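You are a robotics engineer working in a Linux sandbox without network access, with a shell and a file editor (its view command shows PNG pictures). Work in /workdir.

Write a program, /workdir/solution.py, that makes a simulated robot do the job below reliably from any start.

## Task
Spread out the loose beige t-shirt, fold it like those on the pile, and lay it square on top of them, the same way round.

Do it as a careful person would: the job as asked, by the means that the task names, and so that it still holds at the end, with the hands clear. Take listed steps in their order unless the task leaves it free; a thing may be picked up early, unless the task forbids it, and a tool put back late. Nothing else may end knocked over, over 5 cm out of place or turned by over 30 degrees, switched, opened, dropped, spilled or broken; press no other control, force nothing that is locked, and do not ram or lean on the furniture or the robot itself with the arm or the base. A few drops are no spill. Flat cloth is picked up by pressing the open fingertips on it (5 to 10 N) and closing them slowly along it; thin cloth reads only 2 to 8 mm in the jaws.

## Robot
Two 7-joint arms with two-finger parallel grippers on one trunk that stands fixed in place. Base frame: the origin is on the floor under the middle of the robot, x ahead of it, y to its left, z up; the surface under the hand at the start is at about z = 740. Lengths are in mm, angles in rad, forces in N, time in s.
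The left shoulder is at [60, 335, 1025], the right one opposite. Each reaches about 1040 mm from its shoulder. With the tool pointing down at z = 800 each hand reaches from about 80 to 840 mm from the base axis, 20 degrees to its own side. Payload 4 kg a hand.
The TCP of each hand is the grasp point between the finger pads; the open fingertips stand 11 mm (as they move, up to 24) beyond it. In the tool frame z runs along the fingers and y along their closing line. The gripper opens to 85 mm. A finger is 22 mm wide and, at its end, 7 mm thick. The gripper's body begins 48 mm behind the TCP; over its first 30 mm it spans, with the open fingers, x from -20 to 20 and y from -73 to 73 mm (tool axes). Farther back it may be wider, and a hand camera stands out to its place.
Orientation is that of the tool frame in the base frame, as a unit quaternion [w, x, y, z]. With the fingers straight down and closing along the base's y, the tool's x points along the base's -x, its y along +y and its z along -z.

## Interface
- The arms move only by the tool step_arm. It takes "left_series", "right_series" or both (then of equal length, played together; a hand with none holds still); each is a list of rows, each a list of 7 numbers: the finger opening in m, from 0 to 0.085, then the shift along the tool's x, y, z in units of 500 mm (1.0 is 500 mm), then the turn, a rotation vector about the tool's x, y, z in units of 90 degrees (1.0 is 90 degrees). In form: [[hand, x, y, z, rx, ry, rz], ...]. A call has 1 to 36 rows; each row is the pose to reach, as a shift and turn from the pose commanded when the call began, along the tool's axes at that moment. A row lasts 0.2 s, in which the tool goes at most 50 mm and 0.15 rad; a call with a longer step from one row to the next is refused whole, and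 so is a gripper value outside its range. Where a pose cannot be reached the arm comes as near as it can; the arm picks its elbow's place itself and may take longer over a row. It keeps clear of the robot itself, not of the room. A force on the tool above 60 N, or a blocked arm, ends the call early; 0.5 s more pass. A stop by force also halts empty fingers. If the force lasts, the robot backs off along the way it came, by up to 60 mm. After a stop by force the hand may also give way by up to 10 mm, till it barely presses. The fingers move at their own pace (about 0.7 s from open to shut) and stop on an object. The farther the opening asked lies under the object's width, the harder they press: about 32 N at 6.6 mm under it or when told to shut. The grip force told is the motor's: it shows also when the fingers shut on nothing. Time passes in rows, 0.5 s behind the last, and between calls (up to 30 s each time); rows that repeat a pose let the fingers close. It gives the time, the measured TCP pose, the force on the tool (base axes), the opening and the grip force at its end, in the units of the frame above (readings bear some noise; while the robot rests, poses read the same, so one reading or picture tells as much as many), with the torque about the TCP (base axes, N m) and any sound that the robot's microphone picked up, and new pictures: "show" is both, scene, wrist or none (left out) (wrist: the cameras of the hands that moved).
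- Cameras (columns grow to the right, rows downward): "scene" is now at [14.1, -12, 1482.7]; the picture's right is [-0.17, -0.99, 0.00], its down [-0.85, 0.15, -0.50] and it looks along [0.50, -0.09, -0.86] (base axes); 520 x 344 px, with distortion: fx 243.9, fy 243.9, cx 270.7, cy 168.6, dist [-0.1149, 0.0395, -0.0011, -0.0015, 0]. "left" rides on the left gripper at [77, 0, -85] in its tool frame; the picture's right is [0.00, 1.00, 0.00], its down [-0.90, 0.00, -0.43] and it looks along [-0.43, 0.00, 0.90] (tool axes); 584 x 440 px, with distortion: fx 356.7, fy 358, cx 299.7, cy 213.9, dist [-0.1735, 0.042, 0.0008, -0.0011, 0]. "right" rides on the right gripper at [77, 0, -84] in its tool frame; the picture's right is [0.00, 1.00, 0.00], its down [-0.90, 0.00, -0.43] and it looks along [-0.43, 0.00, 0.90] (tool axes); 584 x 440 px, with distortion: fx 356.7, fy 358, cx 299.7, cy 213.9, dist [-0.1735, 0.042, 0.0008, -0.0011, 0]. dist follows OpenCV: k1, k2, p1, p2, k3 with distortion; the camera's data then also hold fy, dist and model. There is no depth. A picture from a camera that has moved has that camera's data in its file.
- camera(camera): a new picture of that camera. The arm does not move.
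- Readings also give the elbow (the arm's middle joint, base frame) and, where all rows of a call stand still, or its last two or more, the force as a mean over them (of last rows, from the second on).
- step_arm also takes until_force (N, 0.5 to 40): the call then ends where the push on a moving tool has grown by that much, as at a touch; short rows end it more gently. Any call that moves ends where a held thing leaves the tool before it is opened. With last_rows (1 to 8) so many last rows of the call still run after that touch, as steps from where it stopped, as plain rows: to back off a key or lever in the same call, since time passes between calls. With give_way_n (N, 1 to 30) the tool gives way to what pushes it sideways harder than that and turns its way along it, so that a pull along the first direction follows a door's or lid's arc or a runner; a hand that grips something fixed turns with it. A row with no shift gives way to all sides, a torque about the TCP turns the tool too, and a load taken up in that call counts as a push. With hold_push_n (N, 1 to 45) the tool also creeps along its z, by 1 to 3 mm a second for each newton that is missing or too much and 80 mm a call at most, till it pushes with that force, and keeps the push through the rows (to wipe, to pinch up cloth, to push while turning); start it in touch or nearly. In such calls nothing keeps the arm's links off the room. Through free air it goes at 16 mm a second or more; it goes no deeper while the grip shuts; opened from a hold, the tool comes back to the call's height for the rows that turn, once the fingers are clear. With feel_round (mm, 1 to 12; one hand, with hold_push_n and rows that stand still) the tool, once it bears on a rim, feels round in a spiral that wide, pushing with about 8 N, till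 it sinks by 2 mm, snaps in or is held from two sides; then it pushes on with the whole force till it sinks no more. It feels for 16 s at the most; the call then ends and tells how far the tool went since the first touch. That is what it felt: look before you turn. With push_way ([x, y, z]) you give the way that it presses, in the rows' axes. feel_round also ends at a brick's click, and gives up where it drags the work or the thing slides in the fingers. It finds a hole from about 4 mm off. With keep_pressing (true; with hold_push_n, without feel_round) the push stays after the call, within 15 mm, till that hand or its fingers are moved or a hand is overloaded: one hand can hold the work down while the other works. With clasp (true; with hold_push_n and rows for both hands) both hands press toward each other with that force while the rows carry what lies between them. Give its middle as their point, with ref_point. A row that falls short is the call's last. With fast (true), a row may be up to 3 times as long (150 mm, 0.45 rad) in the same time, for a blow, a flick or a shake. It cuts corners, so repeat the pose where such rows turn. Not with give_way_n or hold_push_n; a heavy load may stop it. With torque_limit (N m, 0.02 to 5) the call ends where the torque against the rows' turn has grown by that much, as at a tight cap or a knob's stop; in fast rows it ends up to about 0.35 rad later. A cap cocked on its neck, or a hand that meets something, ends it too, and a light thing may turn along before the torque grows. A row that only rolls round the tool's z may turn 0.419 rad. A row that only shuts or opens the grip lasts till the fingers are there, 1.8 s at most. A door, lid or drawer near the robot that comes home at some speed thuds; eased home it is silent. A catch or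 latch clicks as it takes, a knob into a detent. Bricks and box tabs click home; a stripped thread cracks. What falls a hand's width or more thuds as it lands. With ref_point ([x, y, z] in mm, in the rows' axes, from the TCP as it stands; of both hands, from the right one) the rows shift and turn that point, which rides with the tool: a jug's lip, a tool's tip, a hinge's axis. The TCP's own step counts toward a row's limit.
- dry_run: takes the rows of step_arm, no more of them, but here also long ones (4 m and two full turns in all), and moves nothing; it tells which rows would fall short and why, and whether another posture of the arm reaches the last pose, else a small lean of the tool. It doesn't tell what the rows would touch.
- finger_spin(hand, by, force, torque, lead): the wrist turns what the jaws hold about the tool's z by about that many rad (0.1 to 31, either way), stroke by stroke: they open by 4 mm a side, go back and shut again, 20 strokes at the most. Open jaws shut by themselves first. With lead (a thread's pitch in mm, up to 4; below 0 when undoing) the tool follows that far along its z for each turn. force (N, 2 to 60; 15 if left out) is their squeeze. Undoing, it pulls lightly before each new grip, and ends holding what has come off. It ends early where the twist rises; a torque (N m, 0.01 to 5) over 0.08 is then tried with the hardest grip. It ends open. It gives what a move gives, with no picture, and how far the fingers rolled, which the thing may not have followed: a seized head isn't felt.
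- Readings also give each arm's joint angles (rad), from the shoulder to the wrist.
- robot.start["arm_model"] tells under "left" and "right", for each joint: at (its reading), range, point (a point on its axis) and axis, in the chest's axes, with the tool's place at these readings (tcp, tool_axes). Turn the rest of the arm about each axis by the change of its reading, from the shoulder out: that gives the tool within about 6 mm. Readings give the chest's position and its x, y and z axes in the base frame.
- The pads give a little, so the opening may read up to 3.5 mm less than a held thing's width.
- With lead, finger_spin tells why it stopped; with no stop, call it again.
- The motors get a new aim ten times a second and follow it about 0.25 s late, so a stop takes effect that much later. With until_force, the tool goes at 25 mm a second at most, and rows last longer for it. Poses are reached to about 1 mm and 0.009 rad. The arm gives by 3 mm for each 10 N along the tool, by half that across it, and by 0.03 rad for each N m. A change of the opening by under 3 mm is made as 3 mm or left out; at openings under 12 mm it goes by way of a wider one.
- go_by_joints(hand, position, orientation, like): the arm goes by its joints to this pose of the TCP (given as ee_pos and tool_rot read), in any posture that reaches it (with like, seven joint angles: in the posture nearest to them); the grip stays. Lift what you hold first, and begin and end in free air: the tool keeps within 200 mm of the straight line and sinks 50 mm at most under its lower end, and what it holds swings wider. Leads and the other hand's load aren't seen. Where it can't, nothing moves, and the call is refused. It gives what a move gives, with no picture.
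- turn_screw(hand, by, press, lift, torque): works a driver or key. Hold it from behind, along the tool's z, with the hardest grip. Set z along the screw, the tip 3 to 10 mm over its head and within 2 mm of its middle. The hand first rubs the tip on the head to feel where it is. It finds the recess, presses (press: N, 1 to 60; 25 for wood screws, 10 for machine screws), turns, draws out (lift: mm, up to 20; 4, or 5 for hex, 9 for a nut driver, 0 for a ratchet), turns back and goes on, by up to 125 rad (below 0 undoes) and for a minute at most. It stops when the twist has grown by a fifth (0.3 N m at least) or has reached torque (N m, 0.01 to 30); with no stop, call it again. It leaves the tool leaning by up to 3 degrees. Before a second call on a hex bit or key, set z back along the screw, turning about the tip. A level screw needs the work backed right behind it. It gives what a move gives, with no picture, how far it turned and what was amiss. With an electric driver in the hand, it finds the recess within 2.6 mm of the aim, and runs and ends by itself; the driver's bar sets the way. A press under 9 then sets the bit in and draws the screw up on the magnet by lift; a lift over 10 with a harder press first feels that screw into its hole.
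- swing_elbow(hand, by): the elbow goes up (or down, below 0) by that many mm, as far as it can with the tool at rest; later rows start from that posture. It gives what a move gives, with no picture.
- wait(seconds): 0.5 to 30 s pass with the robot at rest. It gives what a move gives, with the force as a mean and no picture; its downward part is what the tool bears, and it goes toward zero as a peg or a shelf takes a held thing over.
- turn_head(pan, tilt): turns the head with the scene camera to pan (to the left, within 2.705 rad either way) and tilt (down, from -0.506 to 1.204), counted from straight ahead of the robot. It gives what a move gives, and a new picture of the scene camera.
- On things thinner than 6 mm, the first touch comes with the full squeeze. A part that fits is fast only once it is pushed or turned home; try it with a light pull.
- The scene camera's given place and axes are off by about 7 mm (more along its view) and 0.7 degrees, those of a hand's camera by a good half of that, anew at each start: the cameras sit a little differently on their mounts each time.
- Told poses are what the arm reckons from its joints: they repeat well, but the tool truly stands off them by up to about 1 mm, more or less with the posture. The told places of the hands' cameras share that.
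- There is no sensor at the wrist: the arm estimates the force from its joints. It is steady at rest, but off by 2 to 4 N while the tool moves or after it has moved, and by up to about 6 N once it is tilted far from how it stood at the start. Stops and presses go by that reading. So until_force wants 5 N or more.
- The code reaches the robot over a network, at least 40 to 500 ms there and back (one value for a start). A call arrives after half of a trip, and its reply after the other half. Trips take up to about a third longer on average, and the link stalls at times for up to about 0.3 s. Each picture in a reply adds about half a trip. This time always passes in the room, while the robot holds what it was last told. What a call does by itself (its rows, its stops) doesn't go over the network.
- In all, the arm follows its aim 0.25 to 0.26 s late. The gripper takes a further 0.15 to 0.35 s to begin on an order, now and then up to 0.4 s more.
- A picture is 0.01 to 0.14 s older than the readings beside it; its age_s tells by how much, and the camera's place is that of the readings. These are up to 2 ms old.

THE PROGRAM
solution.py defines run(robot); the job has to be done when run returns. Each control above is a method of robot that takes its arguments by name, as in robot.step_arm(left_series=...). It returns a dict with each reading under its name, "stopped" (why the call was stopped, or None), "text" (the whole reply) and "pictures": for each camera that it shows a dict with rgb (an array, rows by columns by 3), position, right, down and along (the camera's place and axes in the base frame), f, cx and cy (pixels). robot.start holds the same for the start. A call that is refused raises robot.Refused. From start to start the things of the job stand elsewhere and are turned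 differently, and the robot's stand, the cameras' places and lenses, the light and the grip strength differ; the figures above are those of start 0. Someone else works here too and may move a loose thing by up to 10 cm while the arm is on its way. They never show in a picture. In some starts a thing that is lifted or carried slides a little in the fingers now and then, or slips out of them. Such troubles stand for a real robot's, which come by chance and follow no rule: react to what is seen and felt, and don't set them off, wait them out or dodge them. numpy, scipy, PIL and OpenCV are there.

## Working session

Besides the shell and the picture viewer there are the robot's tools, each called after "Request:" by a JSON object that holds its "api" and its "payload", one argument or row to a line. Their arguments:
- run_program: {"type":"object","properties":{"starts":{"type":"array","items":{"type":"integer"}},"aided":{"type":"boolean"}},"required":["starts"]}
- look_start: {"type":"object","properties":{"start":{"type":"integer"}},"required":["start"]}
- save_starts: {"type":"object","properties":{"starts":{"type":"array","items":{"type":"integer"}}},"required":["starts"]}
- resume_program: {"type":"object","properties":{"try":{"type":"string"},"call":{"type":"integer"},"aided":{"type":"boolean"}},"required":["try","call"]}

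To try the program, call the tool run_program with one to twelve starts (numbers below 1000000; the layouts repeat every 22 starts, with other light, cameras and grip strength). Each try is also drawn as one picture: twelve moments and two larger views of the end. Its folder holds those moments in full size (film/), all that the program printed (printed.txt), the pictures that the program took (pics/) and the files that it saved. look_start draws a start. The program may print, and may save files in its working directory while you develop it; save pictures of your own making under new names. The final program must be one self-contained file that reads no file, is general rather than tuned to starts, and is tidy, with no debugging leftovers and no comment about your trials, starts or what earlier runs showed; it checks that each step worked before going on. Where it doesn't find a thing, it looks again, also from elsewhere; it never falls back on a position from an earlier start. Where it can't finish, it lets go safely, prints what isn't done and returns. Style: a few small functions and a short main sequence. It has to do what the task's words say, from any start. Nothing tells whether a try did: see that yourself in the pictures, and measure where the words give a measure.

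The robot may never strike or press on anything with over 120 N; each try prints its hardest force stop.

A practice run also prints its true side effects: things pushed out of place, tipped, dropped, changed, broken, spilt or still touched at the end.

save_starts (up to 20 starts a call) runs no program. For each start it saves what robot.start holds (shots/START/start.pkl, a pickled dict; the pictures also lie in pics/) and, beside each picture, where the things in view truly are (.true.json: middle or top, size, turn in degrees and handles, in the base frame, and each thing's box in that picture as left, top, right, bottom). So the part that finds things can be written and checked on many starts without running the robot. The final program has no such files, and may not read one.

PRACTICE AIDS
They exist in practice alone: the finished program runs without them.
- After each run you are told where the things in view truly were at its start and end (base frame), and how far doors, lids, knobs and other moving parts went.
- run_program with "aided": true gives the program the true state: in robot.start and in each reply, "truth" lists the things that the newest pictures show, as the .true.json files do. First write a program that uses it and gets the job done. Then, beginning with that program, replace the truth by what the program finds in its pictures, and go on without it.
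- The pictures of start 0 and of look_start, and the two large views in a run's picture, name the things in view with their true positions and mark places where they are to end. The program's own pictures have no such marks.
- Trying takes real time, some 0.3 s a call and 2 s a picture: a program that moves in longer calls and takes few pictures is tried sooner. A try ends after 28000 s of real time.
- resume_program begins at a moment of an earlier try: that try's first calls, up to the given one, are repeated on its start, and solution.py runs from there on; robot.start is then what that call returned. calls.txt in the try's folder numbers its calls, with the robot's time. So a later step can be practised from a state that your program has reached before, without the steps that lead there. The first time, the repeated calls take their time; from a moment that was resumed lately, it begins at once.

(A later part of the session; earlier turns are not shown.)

View /workdir/pics/m0.png

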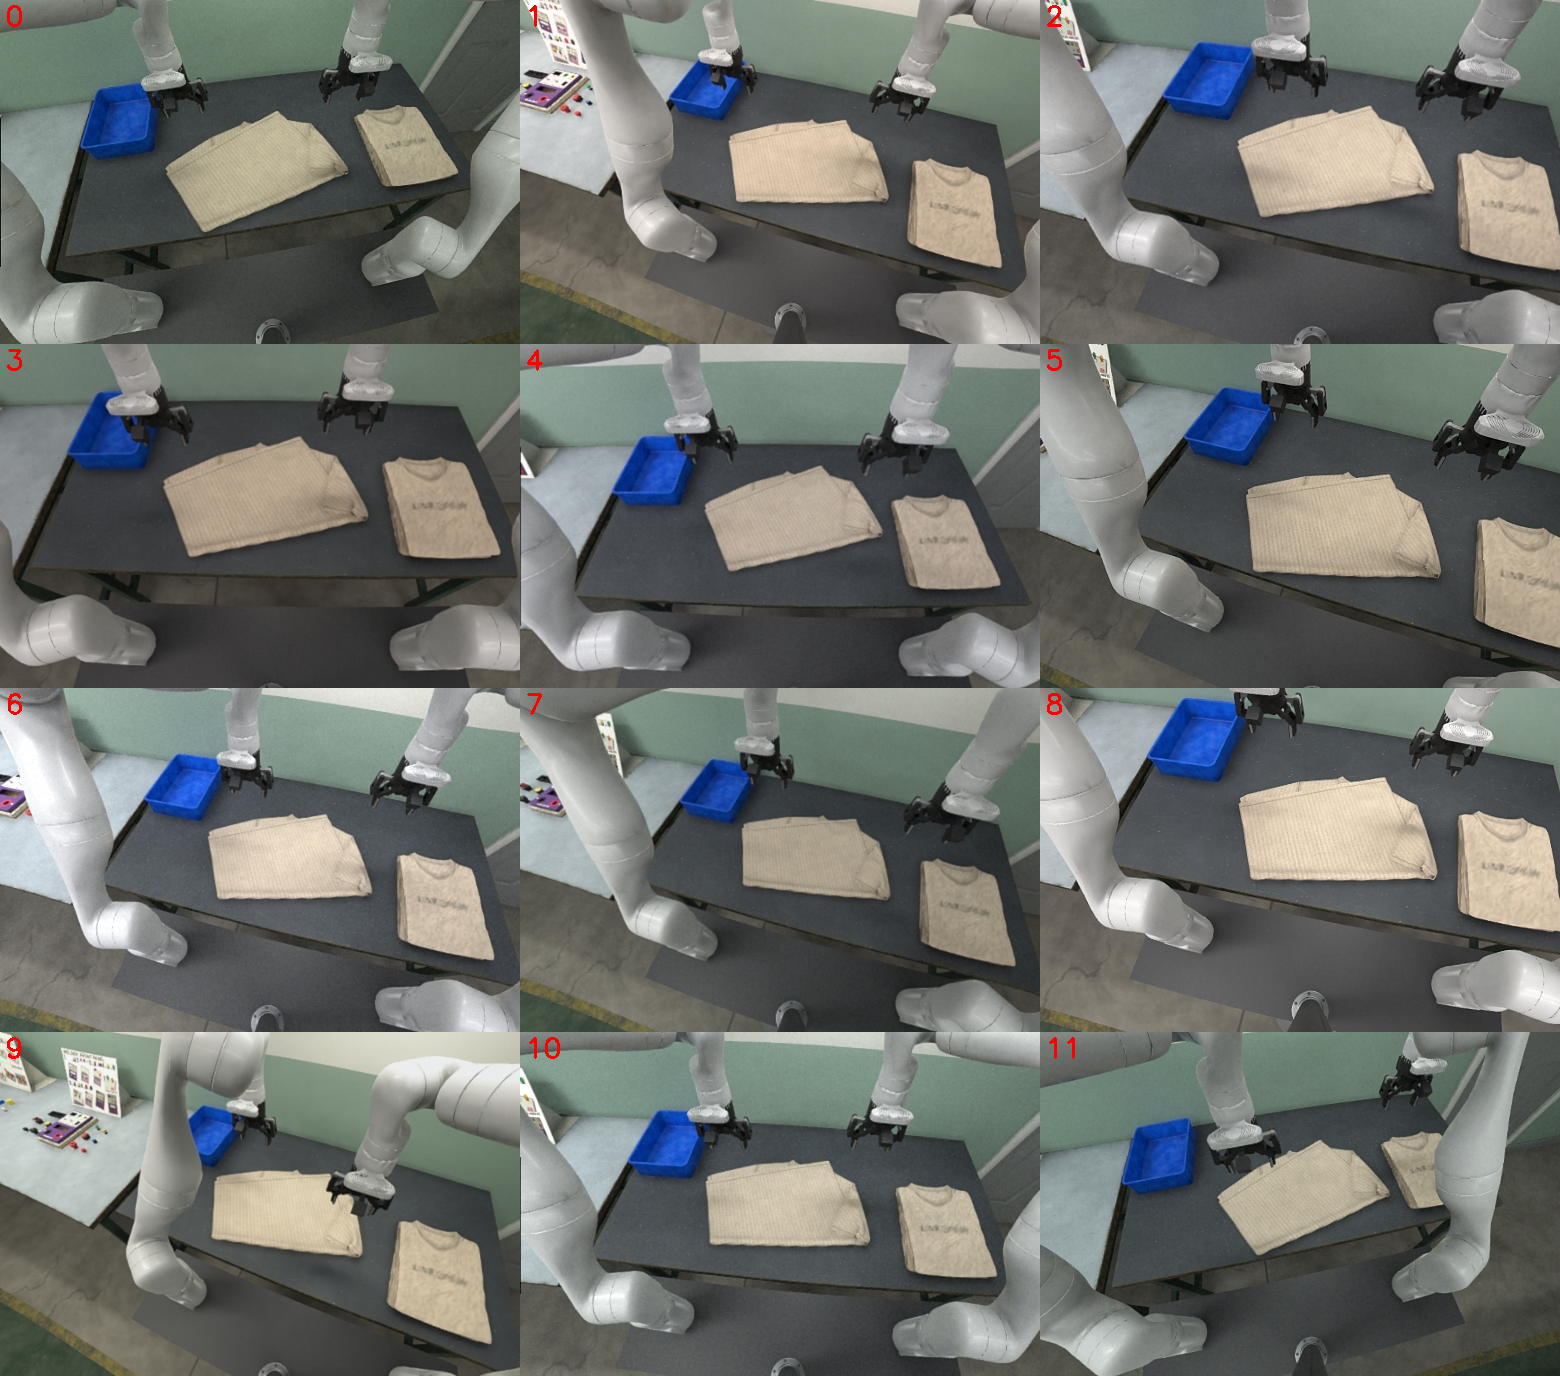

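View /workdir/pics/m1.png

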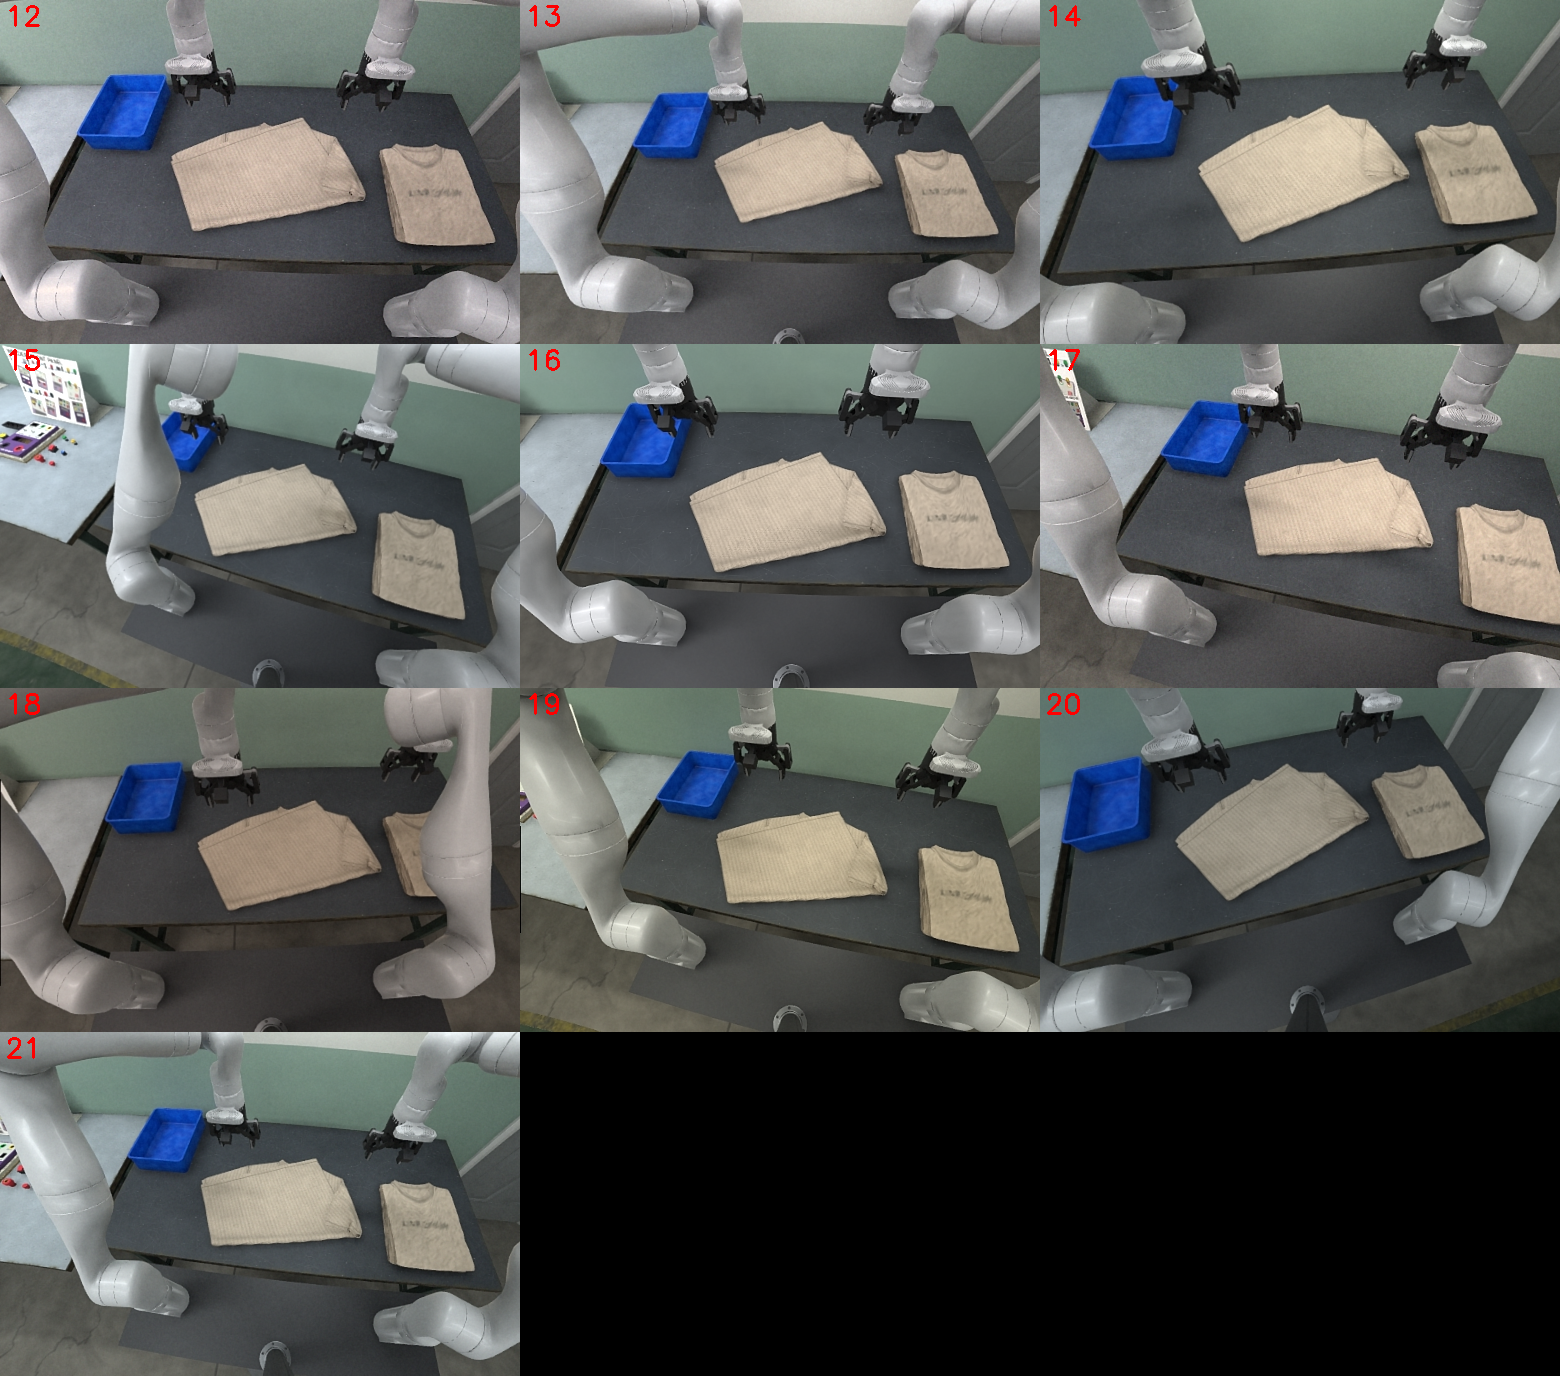

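```bash
cd /workdir; cat > lib.py <<'E'
import numpy as np, cv2, pickle, time
from scipy.spatial.transform import Rotation as Rot

def project(pic, P):
    d = np.asarray(P, float) - pic['position']
    z = d @ pic['along']
    zz = np.maximum(z, 1e-3)
    x, y = d @ pic['right'] / zz, d @ pic['down'] / zz
    k1, k2, p1, p2, k3 = pic.get('dist', [0]*5)
    r2 = x*x + y*y
    g = 1 + k1*r2 + k2*r2**2 + k3*r2**3
    u = pic['cx'] + pic['f']*(x*g + 2*p1*x*y + p2*(r2+2*x*x))
    v = pic['cy'] + pic.get('fy', pic['f'])*(y*g + p1*(r2+2*y*y) + 2*p2*x*y)
    bad = (z < 1) | (r2 > 3.0)
    return np.where(bad, -1e4, u), np.where(bad, -1e4, v)

def ortho(pic, z=742, box=(100, 1000, -850, 850), res=1.0):
    xs = np.arange(box[1], box[0], -res); ys = np.arange(box[3], box[2], -res)
    X, Y = np.meshgrid(xs, ys, indexing='ij')
    u, v = project(pic, np.stack([X, Y, np.full_like(X, z, dtype=float)], -1))
    im = cv2.remap(pic['rgb'], u.astype(np.float32), v.astype(np.float32), cv2.INTER_CUBIC)
    h, w = pic['rgb'].shape[:2]
    return im, (u > 1) & (u < w-2) & (v > 1) & (v < h-2)

def grid(im, box, res, step=100):
    im = np.ascontiguousarray(im)
    for x in range(int(np.ceil(box[0]/step))*step, int(box[1]), step):
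        r = int((box[1]-x)/res); cv2.line(im, (0, r), (12, r), (255, 255, 0)); cv2.putText(im, str(x), (14, r+4), 0, .4, (255, 255, 0))
        for y in range(int(np.ceil(box[2]/step))*step, int(box[3]), step):
            c = int((box[3]-y)/res); cv2.drawMarker(im, (c, r), (255, 0, 0), cv2.MARKER_CROSS, 5)
    for y in range(int(np.ceil(box[2]/step))*step, int(box[3]), step):
        c = int((box[3]-y)/res); cv2.putText(im, str(y), (c-12, 12), 0, .4, (255, 255, 0))
    return im
def save(name, im): cv2.imwrite(name, im[:, :, ::-1])
E
cat > solution.py <<'E'
import numpy as np, pickle, time
from scipy.spatial.transform import Rotation as Rot
DOWN = Rot.from_quat([0,1,0,0])
def rq(q): return Rot.from_quat([q[1],q[2],q[3],q[0]])
def ori(yaw=0,pitch=0):
    return Rot.from_euler('z',yaw,degrees=True)*Rot.from_euler('y',pitch,degrees=True)*DOWN
class R:
    def __init__(s,robot):
        s.r=robot; s.last=robot.start
        s.p={h:np.array(robot.start[h+'_ee_pos']) for h in('left','right')}
        s.q={h:rq(robot.start[h+'_tool_rot']) for h in('left','right')}
    def go(s,show='none',**T):
        n=1
        for h,(p,q) in T.items():
            n=max(n,np.linalg.norm(np.array(p)-s.p[h])/45,(s.q[h].inv()*q).magnitude()/0.14)
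        n=int(np.ceil(n)); kw={}
        for h,(p,q) in T.items():
            d=s.q[h].inv().apply(np.array(p)-s.p[h])/500; rv=(s.q[h].inv()*q).as_rotvec()/(np.pi/2)
            kw[h+'_series']=[[0.085,*(d*(i+1)/n),*(rv*(i+1)/n)] for i in range(n)]
            s.p[h]=np.array(p,float); s.q[h]=q
        t=time.time()
        s.last=s.r.step_arm(show=show,**kw); print(time.time()-t,s.last['text'])
        return s.last
def run(robot):
    r=R(robot); P=[]
    for x,yl,yr in[(400,150,-600),(400,150,-200),(600,150,-200),(400,450,0)]:
        o=r.go(show='both',left=([x,yl,1130],ori(0,22)),right=([x,yr,1130],ori(0,22)))
        P.append(o['pictures'])
    o=r.go(left=([300,600,1100],ori()),right=([300,-600,1100],ori()))
    o=robot.turn_head(pan=0,tilt=1.0);P.append(o['pictures']);print(o['text'])
    o=robot.turn_head(pan=-0.6,tilt=1.0);P.append(o['pictures']);print(o['text'])
    pickle.dump(P,open('survey.pkl','wb'))
E
```

```text
(no output)
```

Request:
{"api": "run_program", "payload": {
  "starts": [0],
  "aided": true
}}

```text
start 0: the program ran to its end; ended at 21 s after 7 calls; force stops 0; side effects: none; picture: runs/004_start0/film.png
truly, at the start (base frame, mm): beige t-shirt middle [467.0, -50.0, 745.0], its own corners (two of the hem, then the upper outer ends) [[486.0, 284.0, 748.0], [712.0, -157.0, 742.0], [431.0, -213.0, 752.0], [531.0, 272.0, 741.0]], the middle of its top edge [656.0, -93.0, 742.0], 54% lying open; folded beige t-shirt middle [469.0, -594.0, 769.0], turned -89.0 degrees; folded beige t-shirt middle [486.0, -589.0, 749.0], turned -91.0 degrees; blue laundry tote middle [745.0, 450.0, 782.0], turned 0.0 degrees
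truly, at the end (base frame, mm): beige t-shirt middle [467.0, -50.0, 745.0], its own corners (two of the hem, then the upper outer ends) [[486.0, 284.0, 748.0], [712.0, -157.0, 742.0], [431.0, -213.0, 752.0], [531.0, 272.0, 741.0]], the middle of its top edge [656.0, -93.0, 742.0], 54% lying open; folded beige t-shirt middle [469.0, -594.0, 769.0], turned -89.0 degrees; folded beige t-shirt middle [486.0, -589.0, 749.0], turned -91.0 degrees
of: [5.76, -1.571]
chest position: [0.1, 0.1, 1024.6]
chest axes: [[1.0, 0.0001, 0.0], [-0.0001, 1.0, 0.0], [0.0, 0.0, 1.0]]
head pan, tilt: [-0.169, 1.042]
2.1731977462768555 t: 17.9
left_ee_pos: [201.4, 599.6, 1070.4]
left_tool_rot: [0.026, 0.001, 1.0, 0.001]
left_force: [0.3, -0.2, 0.4]
left_moment: [0.02, 0.12, 0.05]
left_finger_gap: 85.1
left_gripper_force: 0.0
left_joint angles: [-2.037, 0.963, -2.18, 1.785, 0.805, 1.864, 3.06]
left_elbow: [-108.1, 628.9, 1269.0]
right_ee_pos: [224.1, -540.0, 1053.2]
right_tool_rot: [0.048, 0.001, 0.999, 0.003]
right_force: [0.4, -0.6, -1.1]
right_moment: [0.22, 0.06, 0.12]
right_finger_gap: 85.1
right_gripper_force: 0.0
right_joint angles: [0.967, -0.85, 0.906, 1.979, 0.651, 1.639, 2.995]
right_elbow: [-110.9, -592.0, 1305.9]
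left joints allow a turn about the tool's z of: [0.175, -6.283]
right joints allow a turn about the tool's z of: [6.283, -0.524]
chest position: [0.1, -0.0, 1024.6]
chest axes: [[1.0, 0.0, 0.0], [0.0, 1.0, 0.0], [0.0, 0.0, 1.0]]
head pan, tilt: [-0.169, 1.042]
t: 19.3
left_ee_pos: [201.5, 599.6, 1070.6]
left_tool_rot: [0.025, 0.001, 1.0, 0.001]
left_force: [0.3, -0.3, 0.5]
left_moment: [0.03, 0.12, 0.04]
left_finger_gap: 85.1
left_gripper_force: 0.0
left_joint angles: [-2.037, 0.963, -2.178, 1.784, 0.803, 1.864, 3.06]
left_elbow: [-106.9, 628.8, 1269.9]
right_ee_pos: [223.9, -539.8, 1053.7]
right_tool_rot: [0.048, 0.002, 0.999, 0.001]
right_force: [-0.1, -0.5, -1.0]
right_moment: [0.23, 0.03, 0.07]
right_finger_gap: 85.1
right_gripper_force: 0.1
right_joint angles: [0.965, -0.848, 0.902, 1.981, 0.651, 1.637, 2.993]
right_elbow: [-111.0, -591.0, 1307.0]
chest position: [0.1, -0.0, 1024.6]
chest axes: [[1.0, 0.0, 0.0], [0.0, 1.0, 0.0], [0.0, 0.0, 1.0]]
head pan, tilt: [0.0, 1.0]
t: 21.0
left_ee_pos: [201.5, 599.6, 1070.5]
left_tool_rot: [0.025, 0.001, 1.0, 0.001]
left_force: [0.2, -0.3, 0.5]
left_moment: [0.03, 0.1, 0.04]
left_finger_gap: 85.1
left_gripper_force: 0.0
left_joint angles: [-2.037, 0.963, -2.178, 1.784, 0.803, 1.864, 3.06]
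left_elbow: [-106.9, 628.9, 1269.2]
right_ee_pos: [223.9, -539.8, 1053.7]
right_tool_rot: [0.049, 0.002, 0.999, 0.001]
right_force: [-0.1, -0.5, -1.0]
right_moment: [0.22, 0.02, 0.08]
right_finger_gap: 85.1
right_gripper_force: 0.0
right_joint angles: [0.965, -0.848, 0.902, 1.981, 0.651, 1.637, 2.993]
right_elbow: [-111.0, -591.0, 1307.0]
chest position: [0.1, -0.0, 1024.6]
chest axes: [[1.0, 0.0, 0.0], [0.0, 1.0, 0.0], [0.0, 0.0, 1.0]]
head pan, tilt: [-0.6, 1.0]
```

```bash
cd /workdir; ls runs/004_start0 runs/004_start0/*/; cat runs/004_start0/calls.txt; grep -E "t: |ee_pos|tool_rot|allow|short|reach" runs/004_start0/printed.txt; ls
```

```text
runs/004_start0:
calls.txt
film
film.png
pics
printed.txt
solution.py
survey.pkl

runs/004_start0/film/:
00_0s.png
01_2s.png
02_2s.png
03_6s.png
04_10s.png
05_10s.png
06_14s.png
07_14s.png
08_19s.png
09_21s.png
10_21s.png
11_21s.png

runs/004_start0/pics/:
000_left.json
000_left.png
000_right.json
000_right.png
000_scene.json
000_scene.png
001_left.json
001_left.png
001_right.json
001_right.png
001_scene.json
001_scene.png
002_left.json
002_left.png
002_right.json
002_right.png
002_scene.json
002_scene.png
003_left.json
003_left.png
003_right.json
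003_right.png
003_scene.json
003_scene.png
004_left.json
004_left.png
004_right.json
004_right.png
004_scene.json
004_scene.png
006_scene.json
006_scene.png
007_scene.json
007_scene.png
1 2.2 s step_arm
2 5.8 s step_arm
3 10.2 s step_arm
4 13.6 s step_arm
5 17.9 s step_arm
6 19.3 s turn_head
7 21.0 s turn_head
2.4137978553771973 t: 2.2
left_ee_pos: [415.3, 149.9, 1113.5]
left_tool_rot: [-0.164, 0.0, 0.986, -0.002]
left_moment: [-0.23, 0.11, 0.17]
right_ee_pos: [410.4, -539.1, 1109.2]
right_tool_rot: [-0.151, 0.002, 0.988, 0.0]
right_moment: [0.14, -0.17, 0.01]
right hand out of reach, approached as far as the arm can: row 7 (row 7: joint 6, 7 at its end (1 is at the shoulder); short by 23.0 mm and 0.035 rad)
left joints allow a turn about the tool's z of: [1.047, -6.283]
right joints allow a turn about the tool's z of: [6.283, 0.0]
head pan, tilt: [-0.169, 1.042]
2.6497414112091064 t: 5.8
left_ee_pos: [415.6, 149.4, 1113.2]
left_tool_rot: [-0.166, 0.0, 0.986, -0.002]
left_moment: [-0.17, 0.03, 0.16]
right_ee_pos: [412.0, -140.9, 1108.7]
right_tool_rot: [-0.151, 0.001, 0.989, -0.001]
right_moment: [0.35, 0.25, 0.05]
left joints allow a turn about the tool's z of: [1.047, -6.283]
right joints allow a turn about the tool's z of: [5.934, -1.047]
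head pan, tilt: [-0.169, 1.042]
3.150386095046997 t: 10.2
left_ee_pos: [499.2, 149.4, 1116.2]
left_tool_rot: [-0.166, 0.0, 0.986, -0.002]
left_moment: [-0.14, -0.01, 0.07]
left hand out of reach, approached as far as the arm can: row 3 (row 3: joint 6 at its end (1 is at the shoulder); short by 37.0 mm and 0.0 rad)
right_ee_pos: [520.3, -140.5, 1115.7]
right_tool_rot: [-0.142, 0.0, 0.99, 0.003]
right_moment: [0.07, 0.14, -0.01]
right hand out of reach, approached as far as the arm can: row 3 (row 3: joint 6 at its end (1 is at the shoulder); short by 12.0 mm and 0.017 rad)
left joints allow a turn about the tool's z of: [0.349, -5.76]
right joints allow a turn about the tool's z of: [5.76, -0.349]
head pan, tilt: [-0.169, 1.042]
2.684577703475952 t: 13.6
left_ee_pos: [299.2, 449.6, 1106.3]
left_tool_rot: [-0.166, 0.0, 0.986, -0.002]
left_moment: [-0.05, 0.18, -0.08]
right_ee_pos: [321.4, 60.3, 1096.5]
right_tool_rot: [-0.142, 0.0, 0.99, 0.003]
right_moment: [0.48, -0.05, -0.09]
left joints allow a turn about the tool's z of: [0.349, -6.283]
right joints allow a turn about the tool's z of: [5.76, -1.571]
head pan, tilt: [-0.169, 1.042]
2.1731977462768555 t: 17.9
left_ee_pos: [201.4, 599.6, 1070.4]
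left_tool_rot: [0.026, 0.001, 1.0, 0.001]
left_moment: [0.02, 0.12, 0.05]
right_ee_pos: [224.1, -540.0, 1053.2]
right_tool_rot: [0.048, 0.001, 0.999, 0.003]
right_moment: [0.22, 0.06, 0.12]
left joints allow a turn about the tool's z of: [0.175, -6.283]
right joints allow a turn about the tool's z of: [6.283, -0.524]
head pan, tilt: [-0.169, 1.042]
t: 19.3
left_ee_pos: [201.5, 599.6, 1070.6]
left_tool_rot: [0.025, 0.001, 1.0, 0.001]
left_moment: [0.03, 0.12, 0.04]
right_ee_pos: [223.9, -539.8, 1053.7]
right_tool_rot: [0.048, 0.002, 0.999, 0.001]
right_moment: [0.23, 0.03, 0.07]
head pan, tilt: [0.0, 1.0]
t: 21.0
left_ee_pos: [201.5, 599.6, 1070.5]
left_tool_rot: [0.025, 0.001, 1.0, 0.001]
left_moment: [0.03, 0.1, 0.04]
right_ee_pos: [223.9, -539.8, 1053.7]
right_tool_rot: [0.049, 0.002, 0.999, 0.001]
right_moment: [0.22, 0.02, 0.08]
head pan, tilt: [-0.6, 1.0]
lib.py
mont.py
pics
runs
shots
solution.py
start0
```

View /workdir/runs/004_start0/film.png

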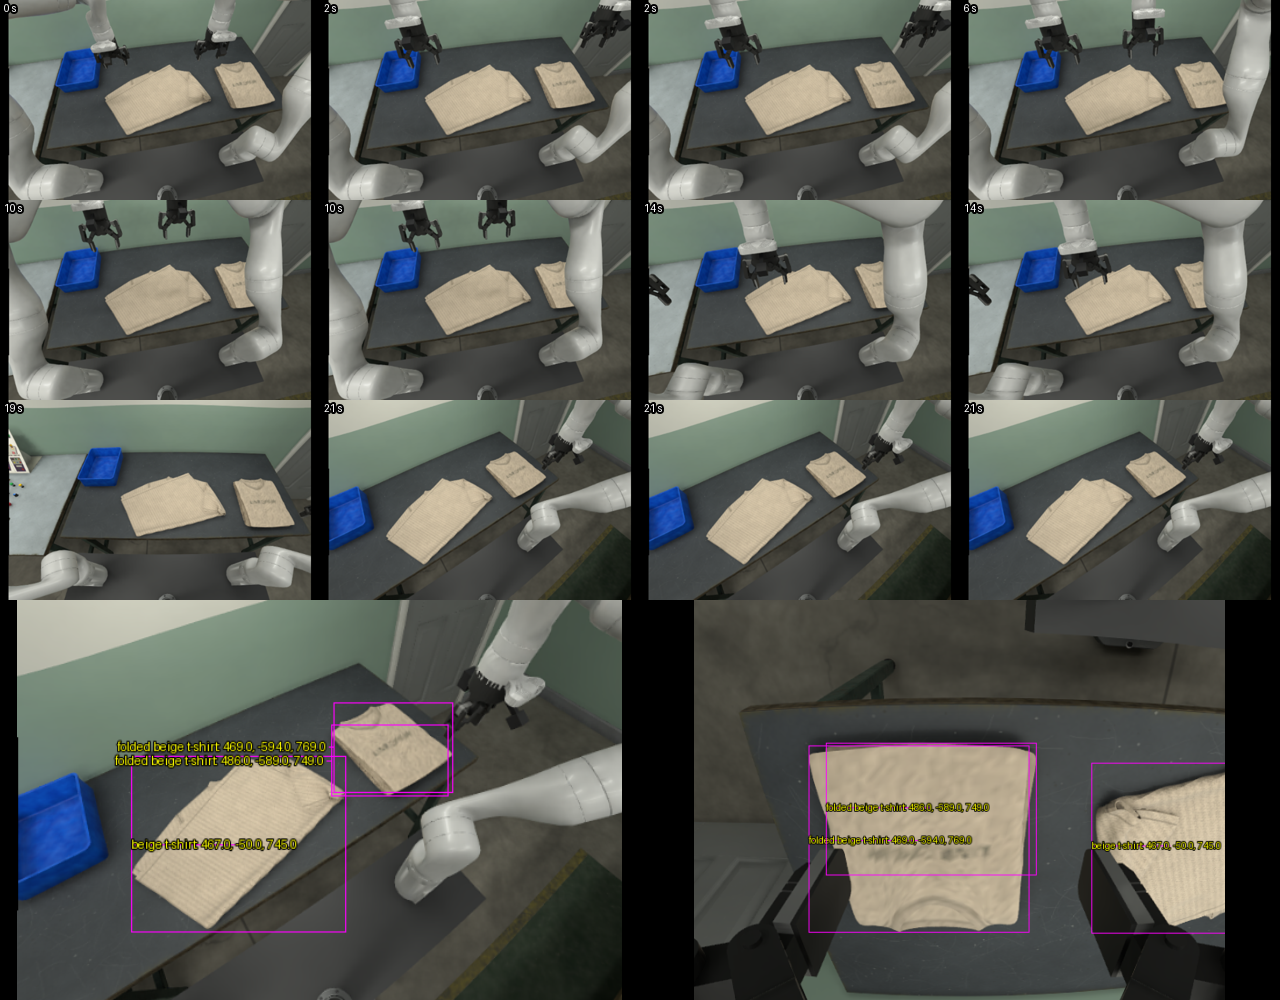

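```bash
cd /workdir; cat > v1.py <<'E'
from lib import *
P=pickle.load(open('runs/004_start0/survey.pkl','rb'))
box=(100,1000,-900,750)
im,ok=ortho(P[4]['scene'],742,box,1.2); save('pics/a.png',grid(im,box,1.2))
box=(220,760,-400,340)
a,_=ortho(P[1]['right'],745,box,.6);b,_=ortho(P[3]['right'],745,box,.6)
save('pics/b.png',np.vstack([grid(a,box,.6),grid(b,box,.6)]))
E
python3 v1.py
```

```text
(no output)
```

View /workdir/pics/a.png

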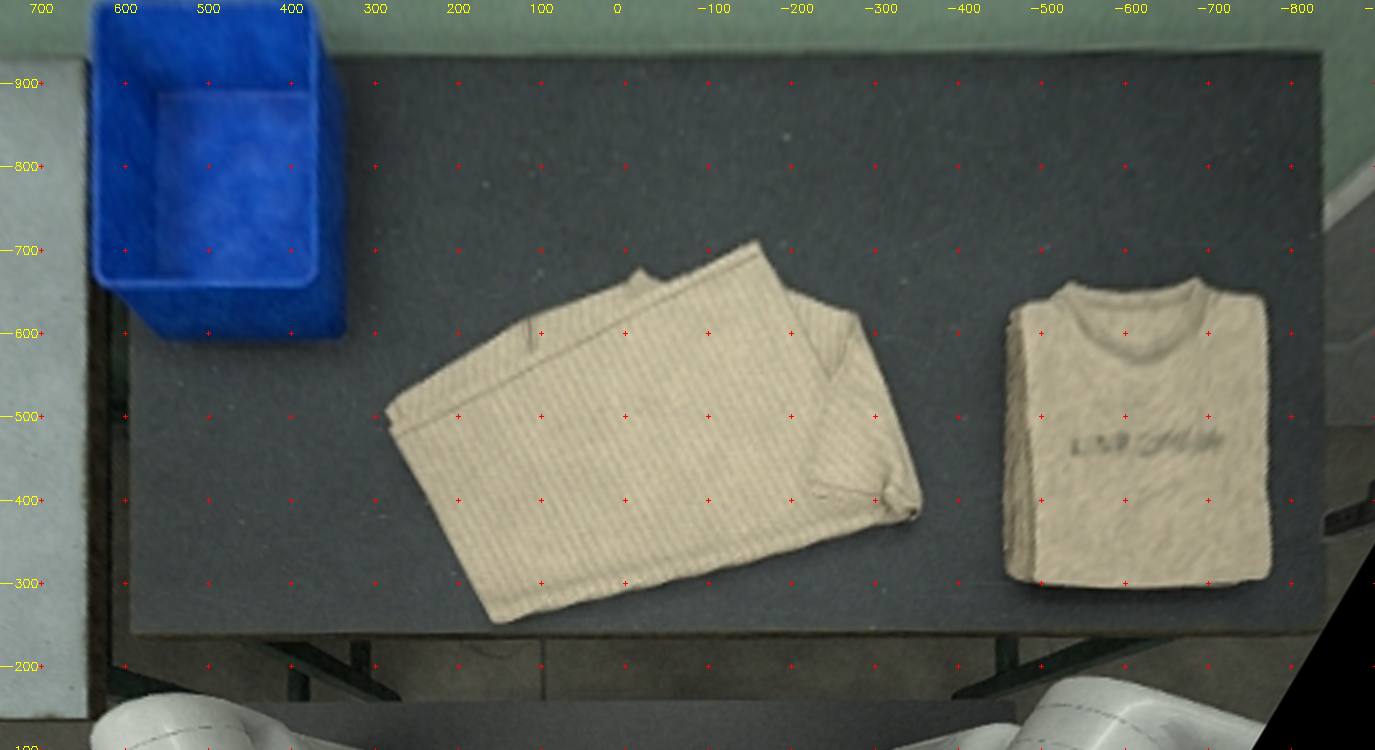

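View /workdir/pics/b.png

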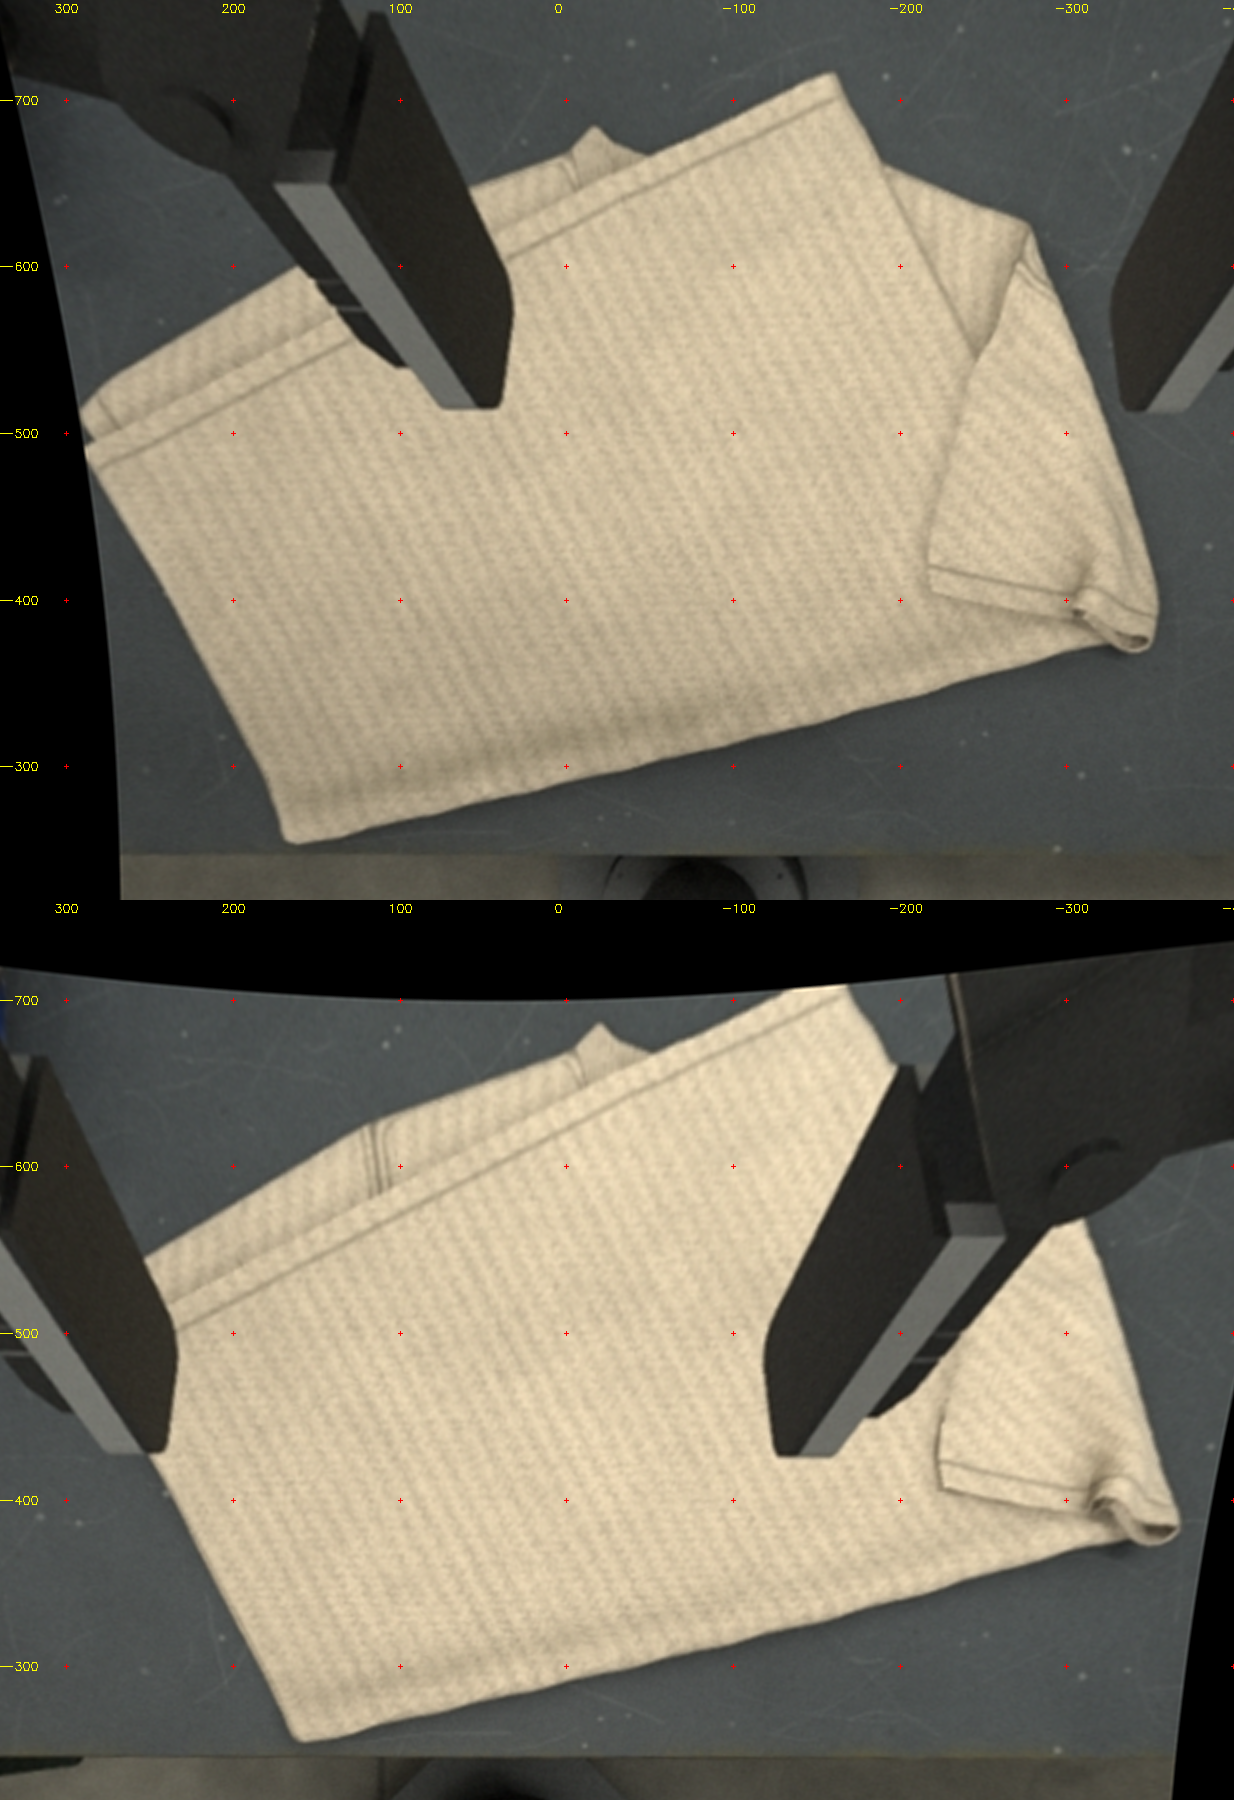

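```bash
cd /workdir; cat > base.py <<'E'
import numpy as np, pickle, time, cv2
from scipy.spatial.transform import Rotation as Rot, Slerp
HANDS=('left','right')
DOWN = Rot.from_quat([0,1,0,0])
def rq(q): return Rot.from_quat([q[1],q[2],q[3],q[0]])
def wq(r): q=r.as_quat(); return [float(q[3]),*map(float,q[:3])]
def ori(yaw=180,lean=0,toward=0):
    """yaw 180: camera on far side. lean: fingers point toward azimuth `toward`."""
    a=np.radians(toward); ax=np.array([np.sin(a),-np.cos(a),0])
    return Rot.from_rotvec(ax*np.radians(lean))*Rot.from_euler('z',yaw,degrees=True)*DOWN
class Arms:
    def __init__(s,robot):
        s.r=robot; s.o=robot.start; s.gap={h:(0.085 if s.o[h+'_finger_gap']>80 else 0.0 if s.o[h+'_finger_gap']<14 else s.o[h+'_finger_gap']/1000) for h in HANDS}; s.n=0; s.log=[]
    def pos(s,h): return np.array(s.o[h+'_ee_pos'],float)
    def rot(s,h): return rq(s.o[h+'_tool_rot'])
    def note(s,o,t0,tag=''):
        s.o=o; s.n+=1
        keep=[l for l in o['text'].split('\n') if not any(k in l for k in('_pos','_rot','_force:','_moment','_gap','angles','elbow:','chest','head pan','allow','t: '))]
        print(f"[{s.n}] {tag} t={o['t']} real={time.time()-t0:.0f}",*[f"{h[0]}:{np.round(s.pos(h)).astype(int).tolist()} F{o[h+'_force']} g{o[h+'_finger_gap']}" for h in HANDS],o['stopped'] or '',*keep,flush=True)
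        s.log.append({k:o.get(k) for k in('t','pictures','truth')}|{'tag':tag})
        return o
    def rows(s,h,poses,gaps):
        p0,q0=s.pos(h),s.rot(h)
        return [[float(g),*map(float,q0.inv().apply(np.array(p)-p0)/500),*map(float,(q0.inv()*q).as_rotvec()/(np.pi/2))] for (p,q),g in zip(poses,gaps)]
    def path(s,W,step=45,turn=0.13,gap=None,tag='',show='none',hold=0,**kw):
        """W: hand -> list of (pos, rot) waypoints, equal in number."""
        cur={h:(s.pos(h),s.rot(h)) for h in W}; out={h:[] for h in W}
        for k in range(len(next(iter(W.values())))):
            nx={h:(np.array(W[h][k][0],float),W[h][k][1] if W[h][k][1] is not None else cur[h][1]) for h in W}
            n=int(np.ceil(max(1,*[max(np.linalg.norm(nx[h][0]-cur[h][0])/step,(cur[h][1].inv()*nx[h][1]).magnitude()/turn) for h in W])))
            for h in W:
                rv=(cur[h][1].inv()*nx[h][1]).as_rotvec()
                out[h]+=[(cur[h][0]+(nx[h][0]-cur[h][0])*i/n,cur[h][1]*Rot.from_rotvec(rv*i/n)) for i in range(1,n+1)]
            cur=nx
        for h in W: out[h]+=[out[h][-1]]*hold
        n=len(next(iter(out.values())))
        if gap is not None:
            for h in W: s.gap[h]=gap
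        i=0
        while i<n:
            j=min(n,i+36)
            for h in W:
                m=[k for k in range(i+1,j) if (s.rot(h).inv()*out[h][k][1]).magnitude()>2.8]
                if m: j=m[0]
            t0=time.time()
            o=s.r.step_arm(show=show if j==n else 'none',**{h+'_series':s.rows(h,out[h][i:j],[s.gap[h]]*(j-i)) for h in W},**kw)
            s.note(o,t0,tag); i=j
            if o['stopped']: break
        return o
    def go(s,T,**kw): return s.path({h:[T[h] if isinstance(T[h],tuple) else (T[h],None)] for h in T},**kw)
    def by(s,D,**kw): return s.go({h:(s.pos(h)+D[h],None) for h in D},**kw)
    def grip(s,hands,gaps,tag='grip',show='none',**kw):
        t0=time.time()
        o=s.r.step_arm(show=show,**{h+'_series':[[float(g),0,0,0,0,0,0] for g in gaps] for h in hands},**kw)
        for h in hands: s.gap[h]=gaps[-1]
        return s.note(o,t0,tag)
    def joints(s,h,p,q,like):
        t0=time.time(); o=s.r.go_by_joints(hand=h,position=list(map(float,p)),orientation=wq(q),like=like); s.note(o,t0,'joints'); print(o[h+'_joint angles'])
    def head(s,pan,tilt,tag='head'):
        t0=time.time(); return s.note(s.r.turn_head(pan=pan,tilt=tilt),t0,tag)
    def cam(s,c='scene',tag='cam'):
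        t0=time.time(); o=s.r.camera(camera=c); s.log.append({k:o.get(k) for k in('t','pictures','truth')}|{'tag':tag}); s.n+=1
        for t in o.get('truth') or []:
            if 'own_corners' in t: print('   truth',t['own_corners'],t['neck'],t['lies_open'],t['top_z'])
        return o
    def dump(s): pickle.dump(s.log,open('log.pkl','wb'))
    def pinch(s,T,gap=0.04,push=6,show='none'):
        s.go({h:([p[0],p[1],800],q) for h,(p,q) in T.items()},gap=gap,tag='over')
        for h in T: s.by({h:[0,0,-50]},step=10,until_force=5,tag='touch')
        s.grip(list(T),[gap]*2+list(np.linspace(gap,0,9)[1:])+[0]*3,hold_push_n=push,tag='pinch',show=show)
E
cat > e1.py <<'E'
def run(robot):
    a=Arms(robot)
    try:
        a.joints('left',[450,300,950],ori(180),[0,0.6,0,1.4,0,1.1,0])
        a.joints('right',[450,-300,950],ori(180),[0,-0.6,0,1.4,0,1.1,0])
        a.head(0,1.0)
        a.pinch({'left':([478,250],ori(207)),'right':([680,-140],ori(207))},show='both')
        a.by({h:[0,0,60] for h in HANDS},step=20,show='both',tag='lift')
        a.by({h:[-60,-20,150] for h in HANDS},step=30,show='both',tag='lift')
        a.go({'left':([400,180,1100],ori(180)),'right':([400,-230,1100],ori(180))},step=30,show='both',tag='lift')
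        a.cam()
    finally: a.dump()
E
cat base.py e1.py > solution.py
```

```text
(no output)
```

Request:
{"api": "run_program", "payload": {
  "starts": [0],
  "aided": true
}}

```text
start 0: the program ran to its end; ended at 44 s after 11 calls; force stops 0; side effects: crew tee is still touched; picture: runs/005_start0/film.png
truly, at the start (base frame, mm): beige t-shirt middle [467.0, -50.0, 745.0], its own corners (two of the hem, then the upper outer ends) [[486.0, 284.0, 748.0], [712.0, -157.0, 742.0], [431.0, -213.0, 752.0], [531.0, 272.0, 741.0]], the middle of its top edge [656.0, -93.0, 742.0], 54% lying open; folded beige t-shirt middle [469.0, -594.0, 769.0], turned -89.0 degrees; folded beige t-shirt middle [486.0, -589.0, 749.0], turned -91.0 degrees; blue laundry tote middle [745.0, 450.0, 782.0], turned 0.0 degrees
truly, at the end (base frame, mm): beige t-shirt middle [434.0, -48.0, 830.0], its own corners (two of the hem, then the upper outer ends) [[422.0, 181.0, 1071.0], [417.0, -238.0, 1065.0], [454.0, -302.0, 781.0], [434.0, 258.0, 741.0]], the middle of its top edge [636.0, -43.0, 742.0], 39% lying open
[1] joints t=8.8 real=4 l:[450, 300, 950] F[1.0, -1.6, -0.2] g85.1 r:[465, -282, 1026] F[0.7, -1.8, -0.6] g85.1 
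[-0.201, 0.328, -0.354, 1.819, 0.127, 1.018, -0.201]
[2] joints t=16.6 real=5 l:[450, 300, 950] F[1.1, -0.3, 0.1] g85.1 r:[450, -301, 950] F[0.1, 0.0, -1.8] g85.1 
[0.119, 0.3, 0.061, 1.829, -0.019, 1.014, -0.051]
[3] head t=17.9 real=1 l:[450, 300, 950] F[1.2, -0.2, 0.0] g85.1 r:[450, -301, 950] F[0.1, 0.0, -1.8] g85.1 
[4] over t=20.7 real=1 l:[478, 251, 800] F[-0.5, 0.8, -0.2] g40.0 r:[680, -139, 800] F[1.0, 1.0, -1.8] g40.0 
[5] touch t=23.2 real=6 l:[478, 251, 767] F[1.1, 0.8, 2.5] g40.0 r:[680, -140, 801] F[1.2, 0.8, -2.2] g40.0 stopped in row 5 (left hand): the force on the tool changed by as much as was asked; the commanded pose now lies on the row's line, as far along as the tool got stopped in row 5 (left hand): the force on the tool changed by as much as was asked; the commanded pose now lies on the row's line, as far along as the tool got
[6] touch t=25.8 real=14 l:[478, 251, 768] F[1.6, 0.9, 0.8] g40.0 r:[680, -139, 765] F[1.2, -2.0, -0.9] g40.0 stopped in row 5 (right hand): the force on the tool changed by as much as was asked; the commanded pose now lies on the row's line, as far along as the tool got stopped in row 5 (right hand): the force on the tool changed by as much as was asked; the commanded pose now lies on the row's line, as far along as the tool got
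[7] pinch t=35.5 real=70 l:[479, 251, 769] F[-0.1, 2.0, 7.0] g5.9 r:[680, -137, 767] F[-2.6, 1.2, 6.0] g4.1  left_mean force: [0.57, 1.38, 6.17] right_mean force: [-1.72, 0.92, 6.08]
[8] lift t=37.7 real=17 l:[478, 250, 826] F[1.7, -0.5, -0.7] g3.0 r:[680, -139, 822] F[-0.5, 0.3, -1.5] g3.7 
[9] lift t=39.9 real=17 l:[418, 229, 977] F[1.7, 0.0, -1.7] g3.0 r:[619, -158, 972] F[1.7, 0.8, -2.7] g3.7 
[10] lift t=42.8 real=17 l:[400, 180, 1099] F[-0.7, 1.1, -1.6] g3.0 r:[399, -229, 1099] F[-0.7, -1.4, -0.7] g3.7 
   truth [[422.0, 182.0, 1071.0], [417.0, -238.0, 1066.0], [454.0, -302.0, 781.0], [434.0, 258.0, 741.0]] [636.0, -43.0, 742.0] 0.39 1091.0
```

```bash
cd /workdir; cat > sheet.py <<'E'
import sys,glob,cv2,numpy as np,os
run=sorted(glob.glob(f'runs/{int(sys.argv[1]):03d}_*'))[0] if sys.argv[1].isdigit() else sys.argv[1]
pat=sys.argv[2].split(',') if len(sys.argv)>2 else ['']
cols=int(sys.argv[3]) if len(sys.argv)>3 else 3
fs=[f for f in sorted(glob.glob(run+'/pics/*.png')) if not os.path.basename(f).startswith('000') and any(p in os.path.basename(f) for p in pat)]
ims=[]
for f in fs:
    im=cv2.imread(f); im=cv2.resize(im,(520,int(520*im.shape[0]/im.shape[1]))); c=np.zeros((392,520,3),np.uint8); c[:im.shape[0]]=im[:392]
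    cv2.putText(c,os.path.basename(f)[:-4],(5,20),0,.6,(0,0,255),2); ims.append(c)
if all('scene' in f for f in fs): ims=[i[:344] for i in ims]
while len(ims)%cols: ims.append(np.zeros_like(ims[0]))
cv2.imwrite('pics/s.png',np.vstack([np.hstack(ims[i:i+cols]) for i in range(0,len(ims),cols)]))
E
python3 sheet.py 5 007,008,009,010
```

```text
(no output)
```

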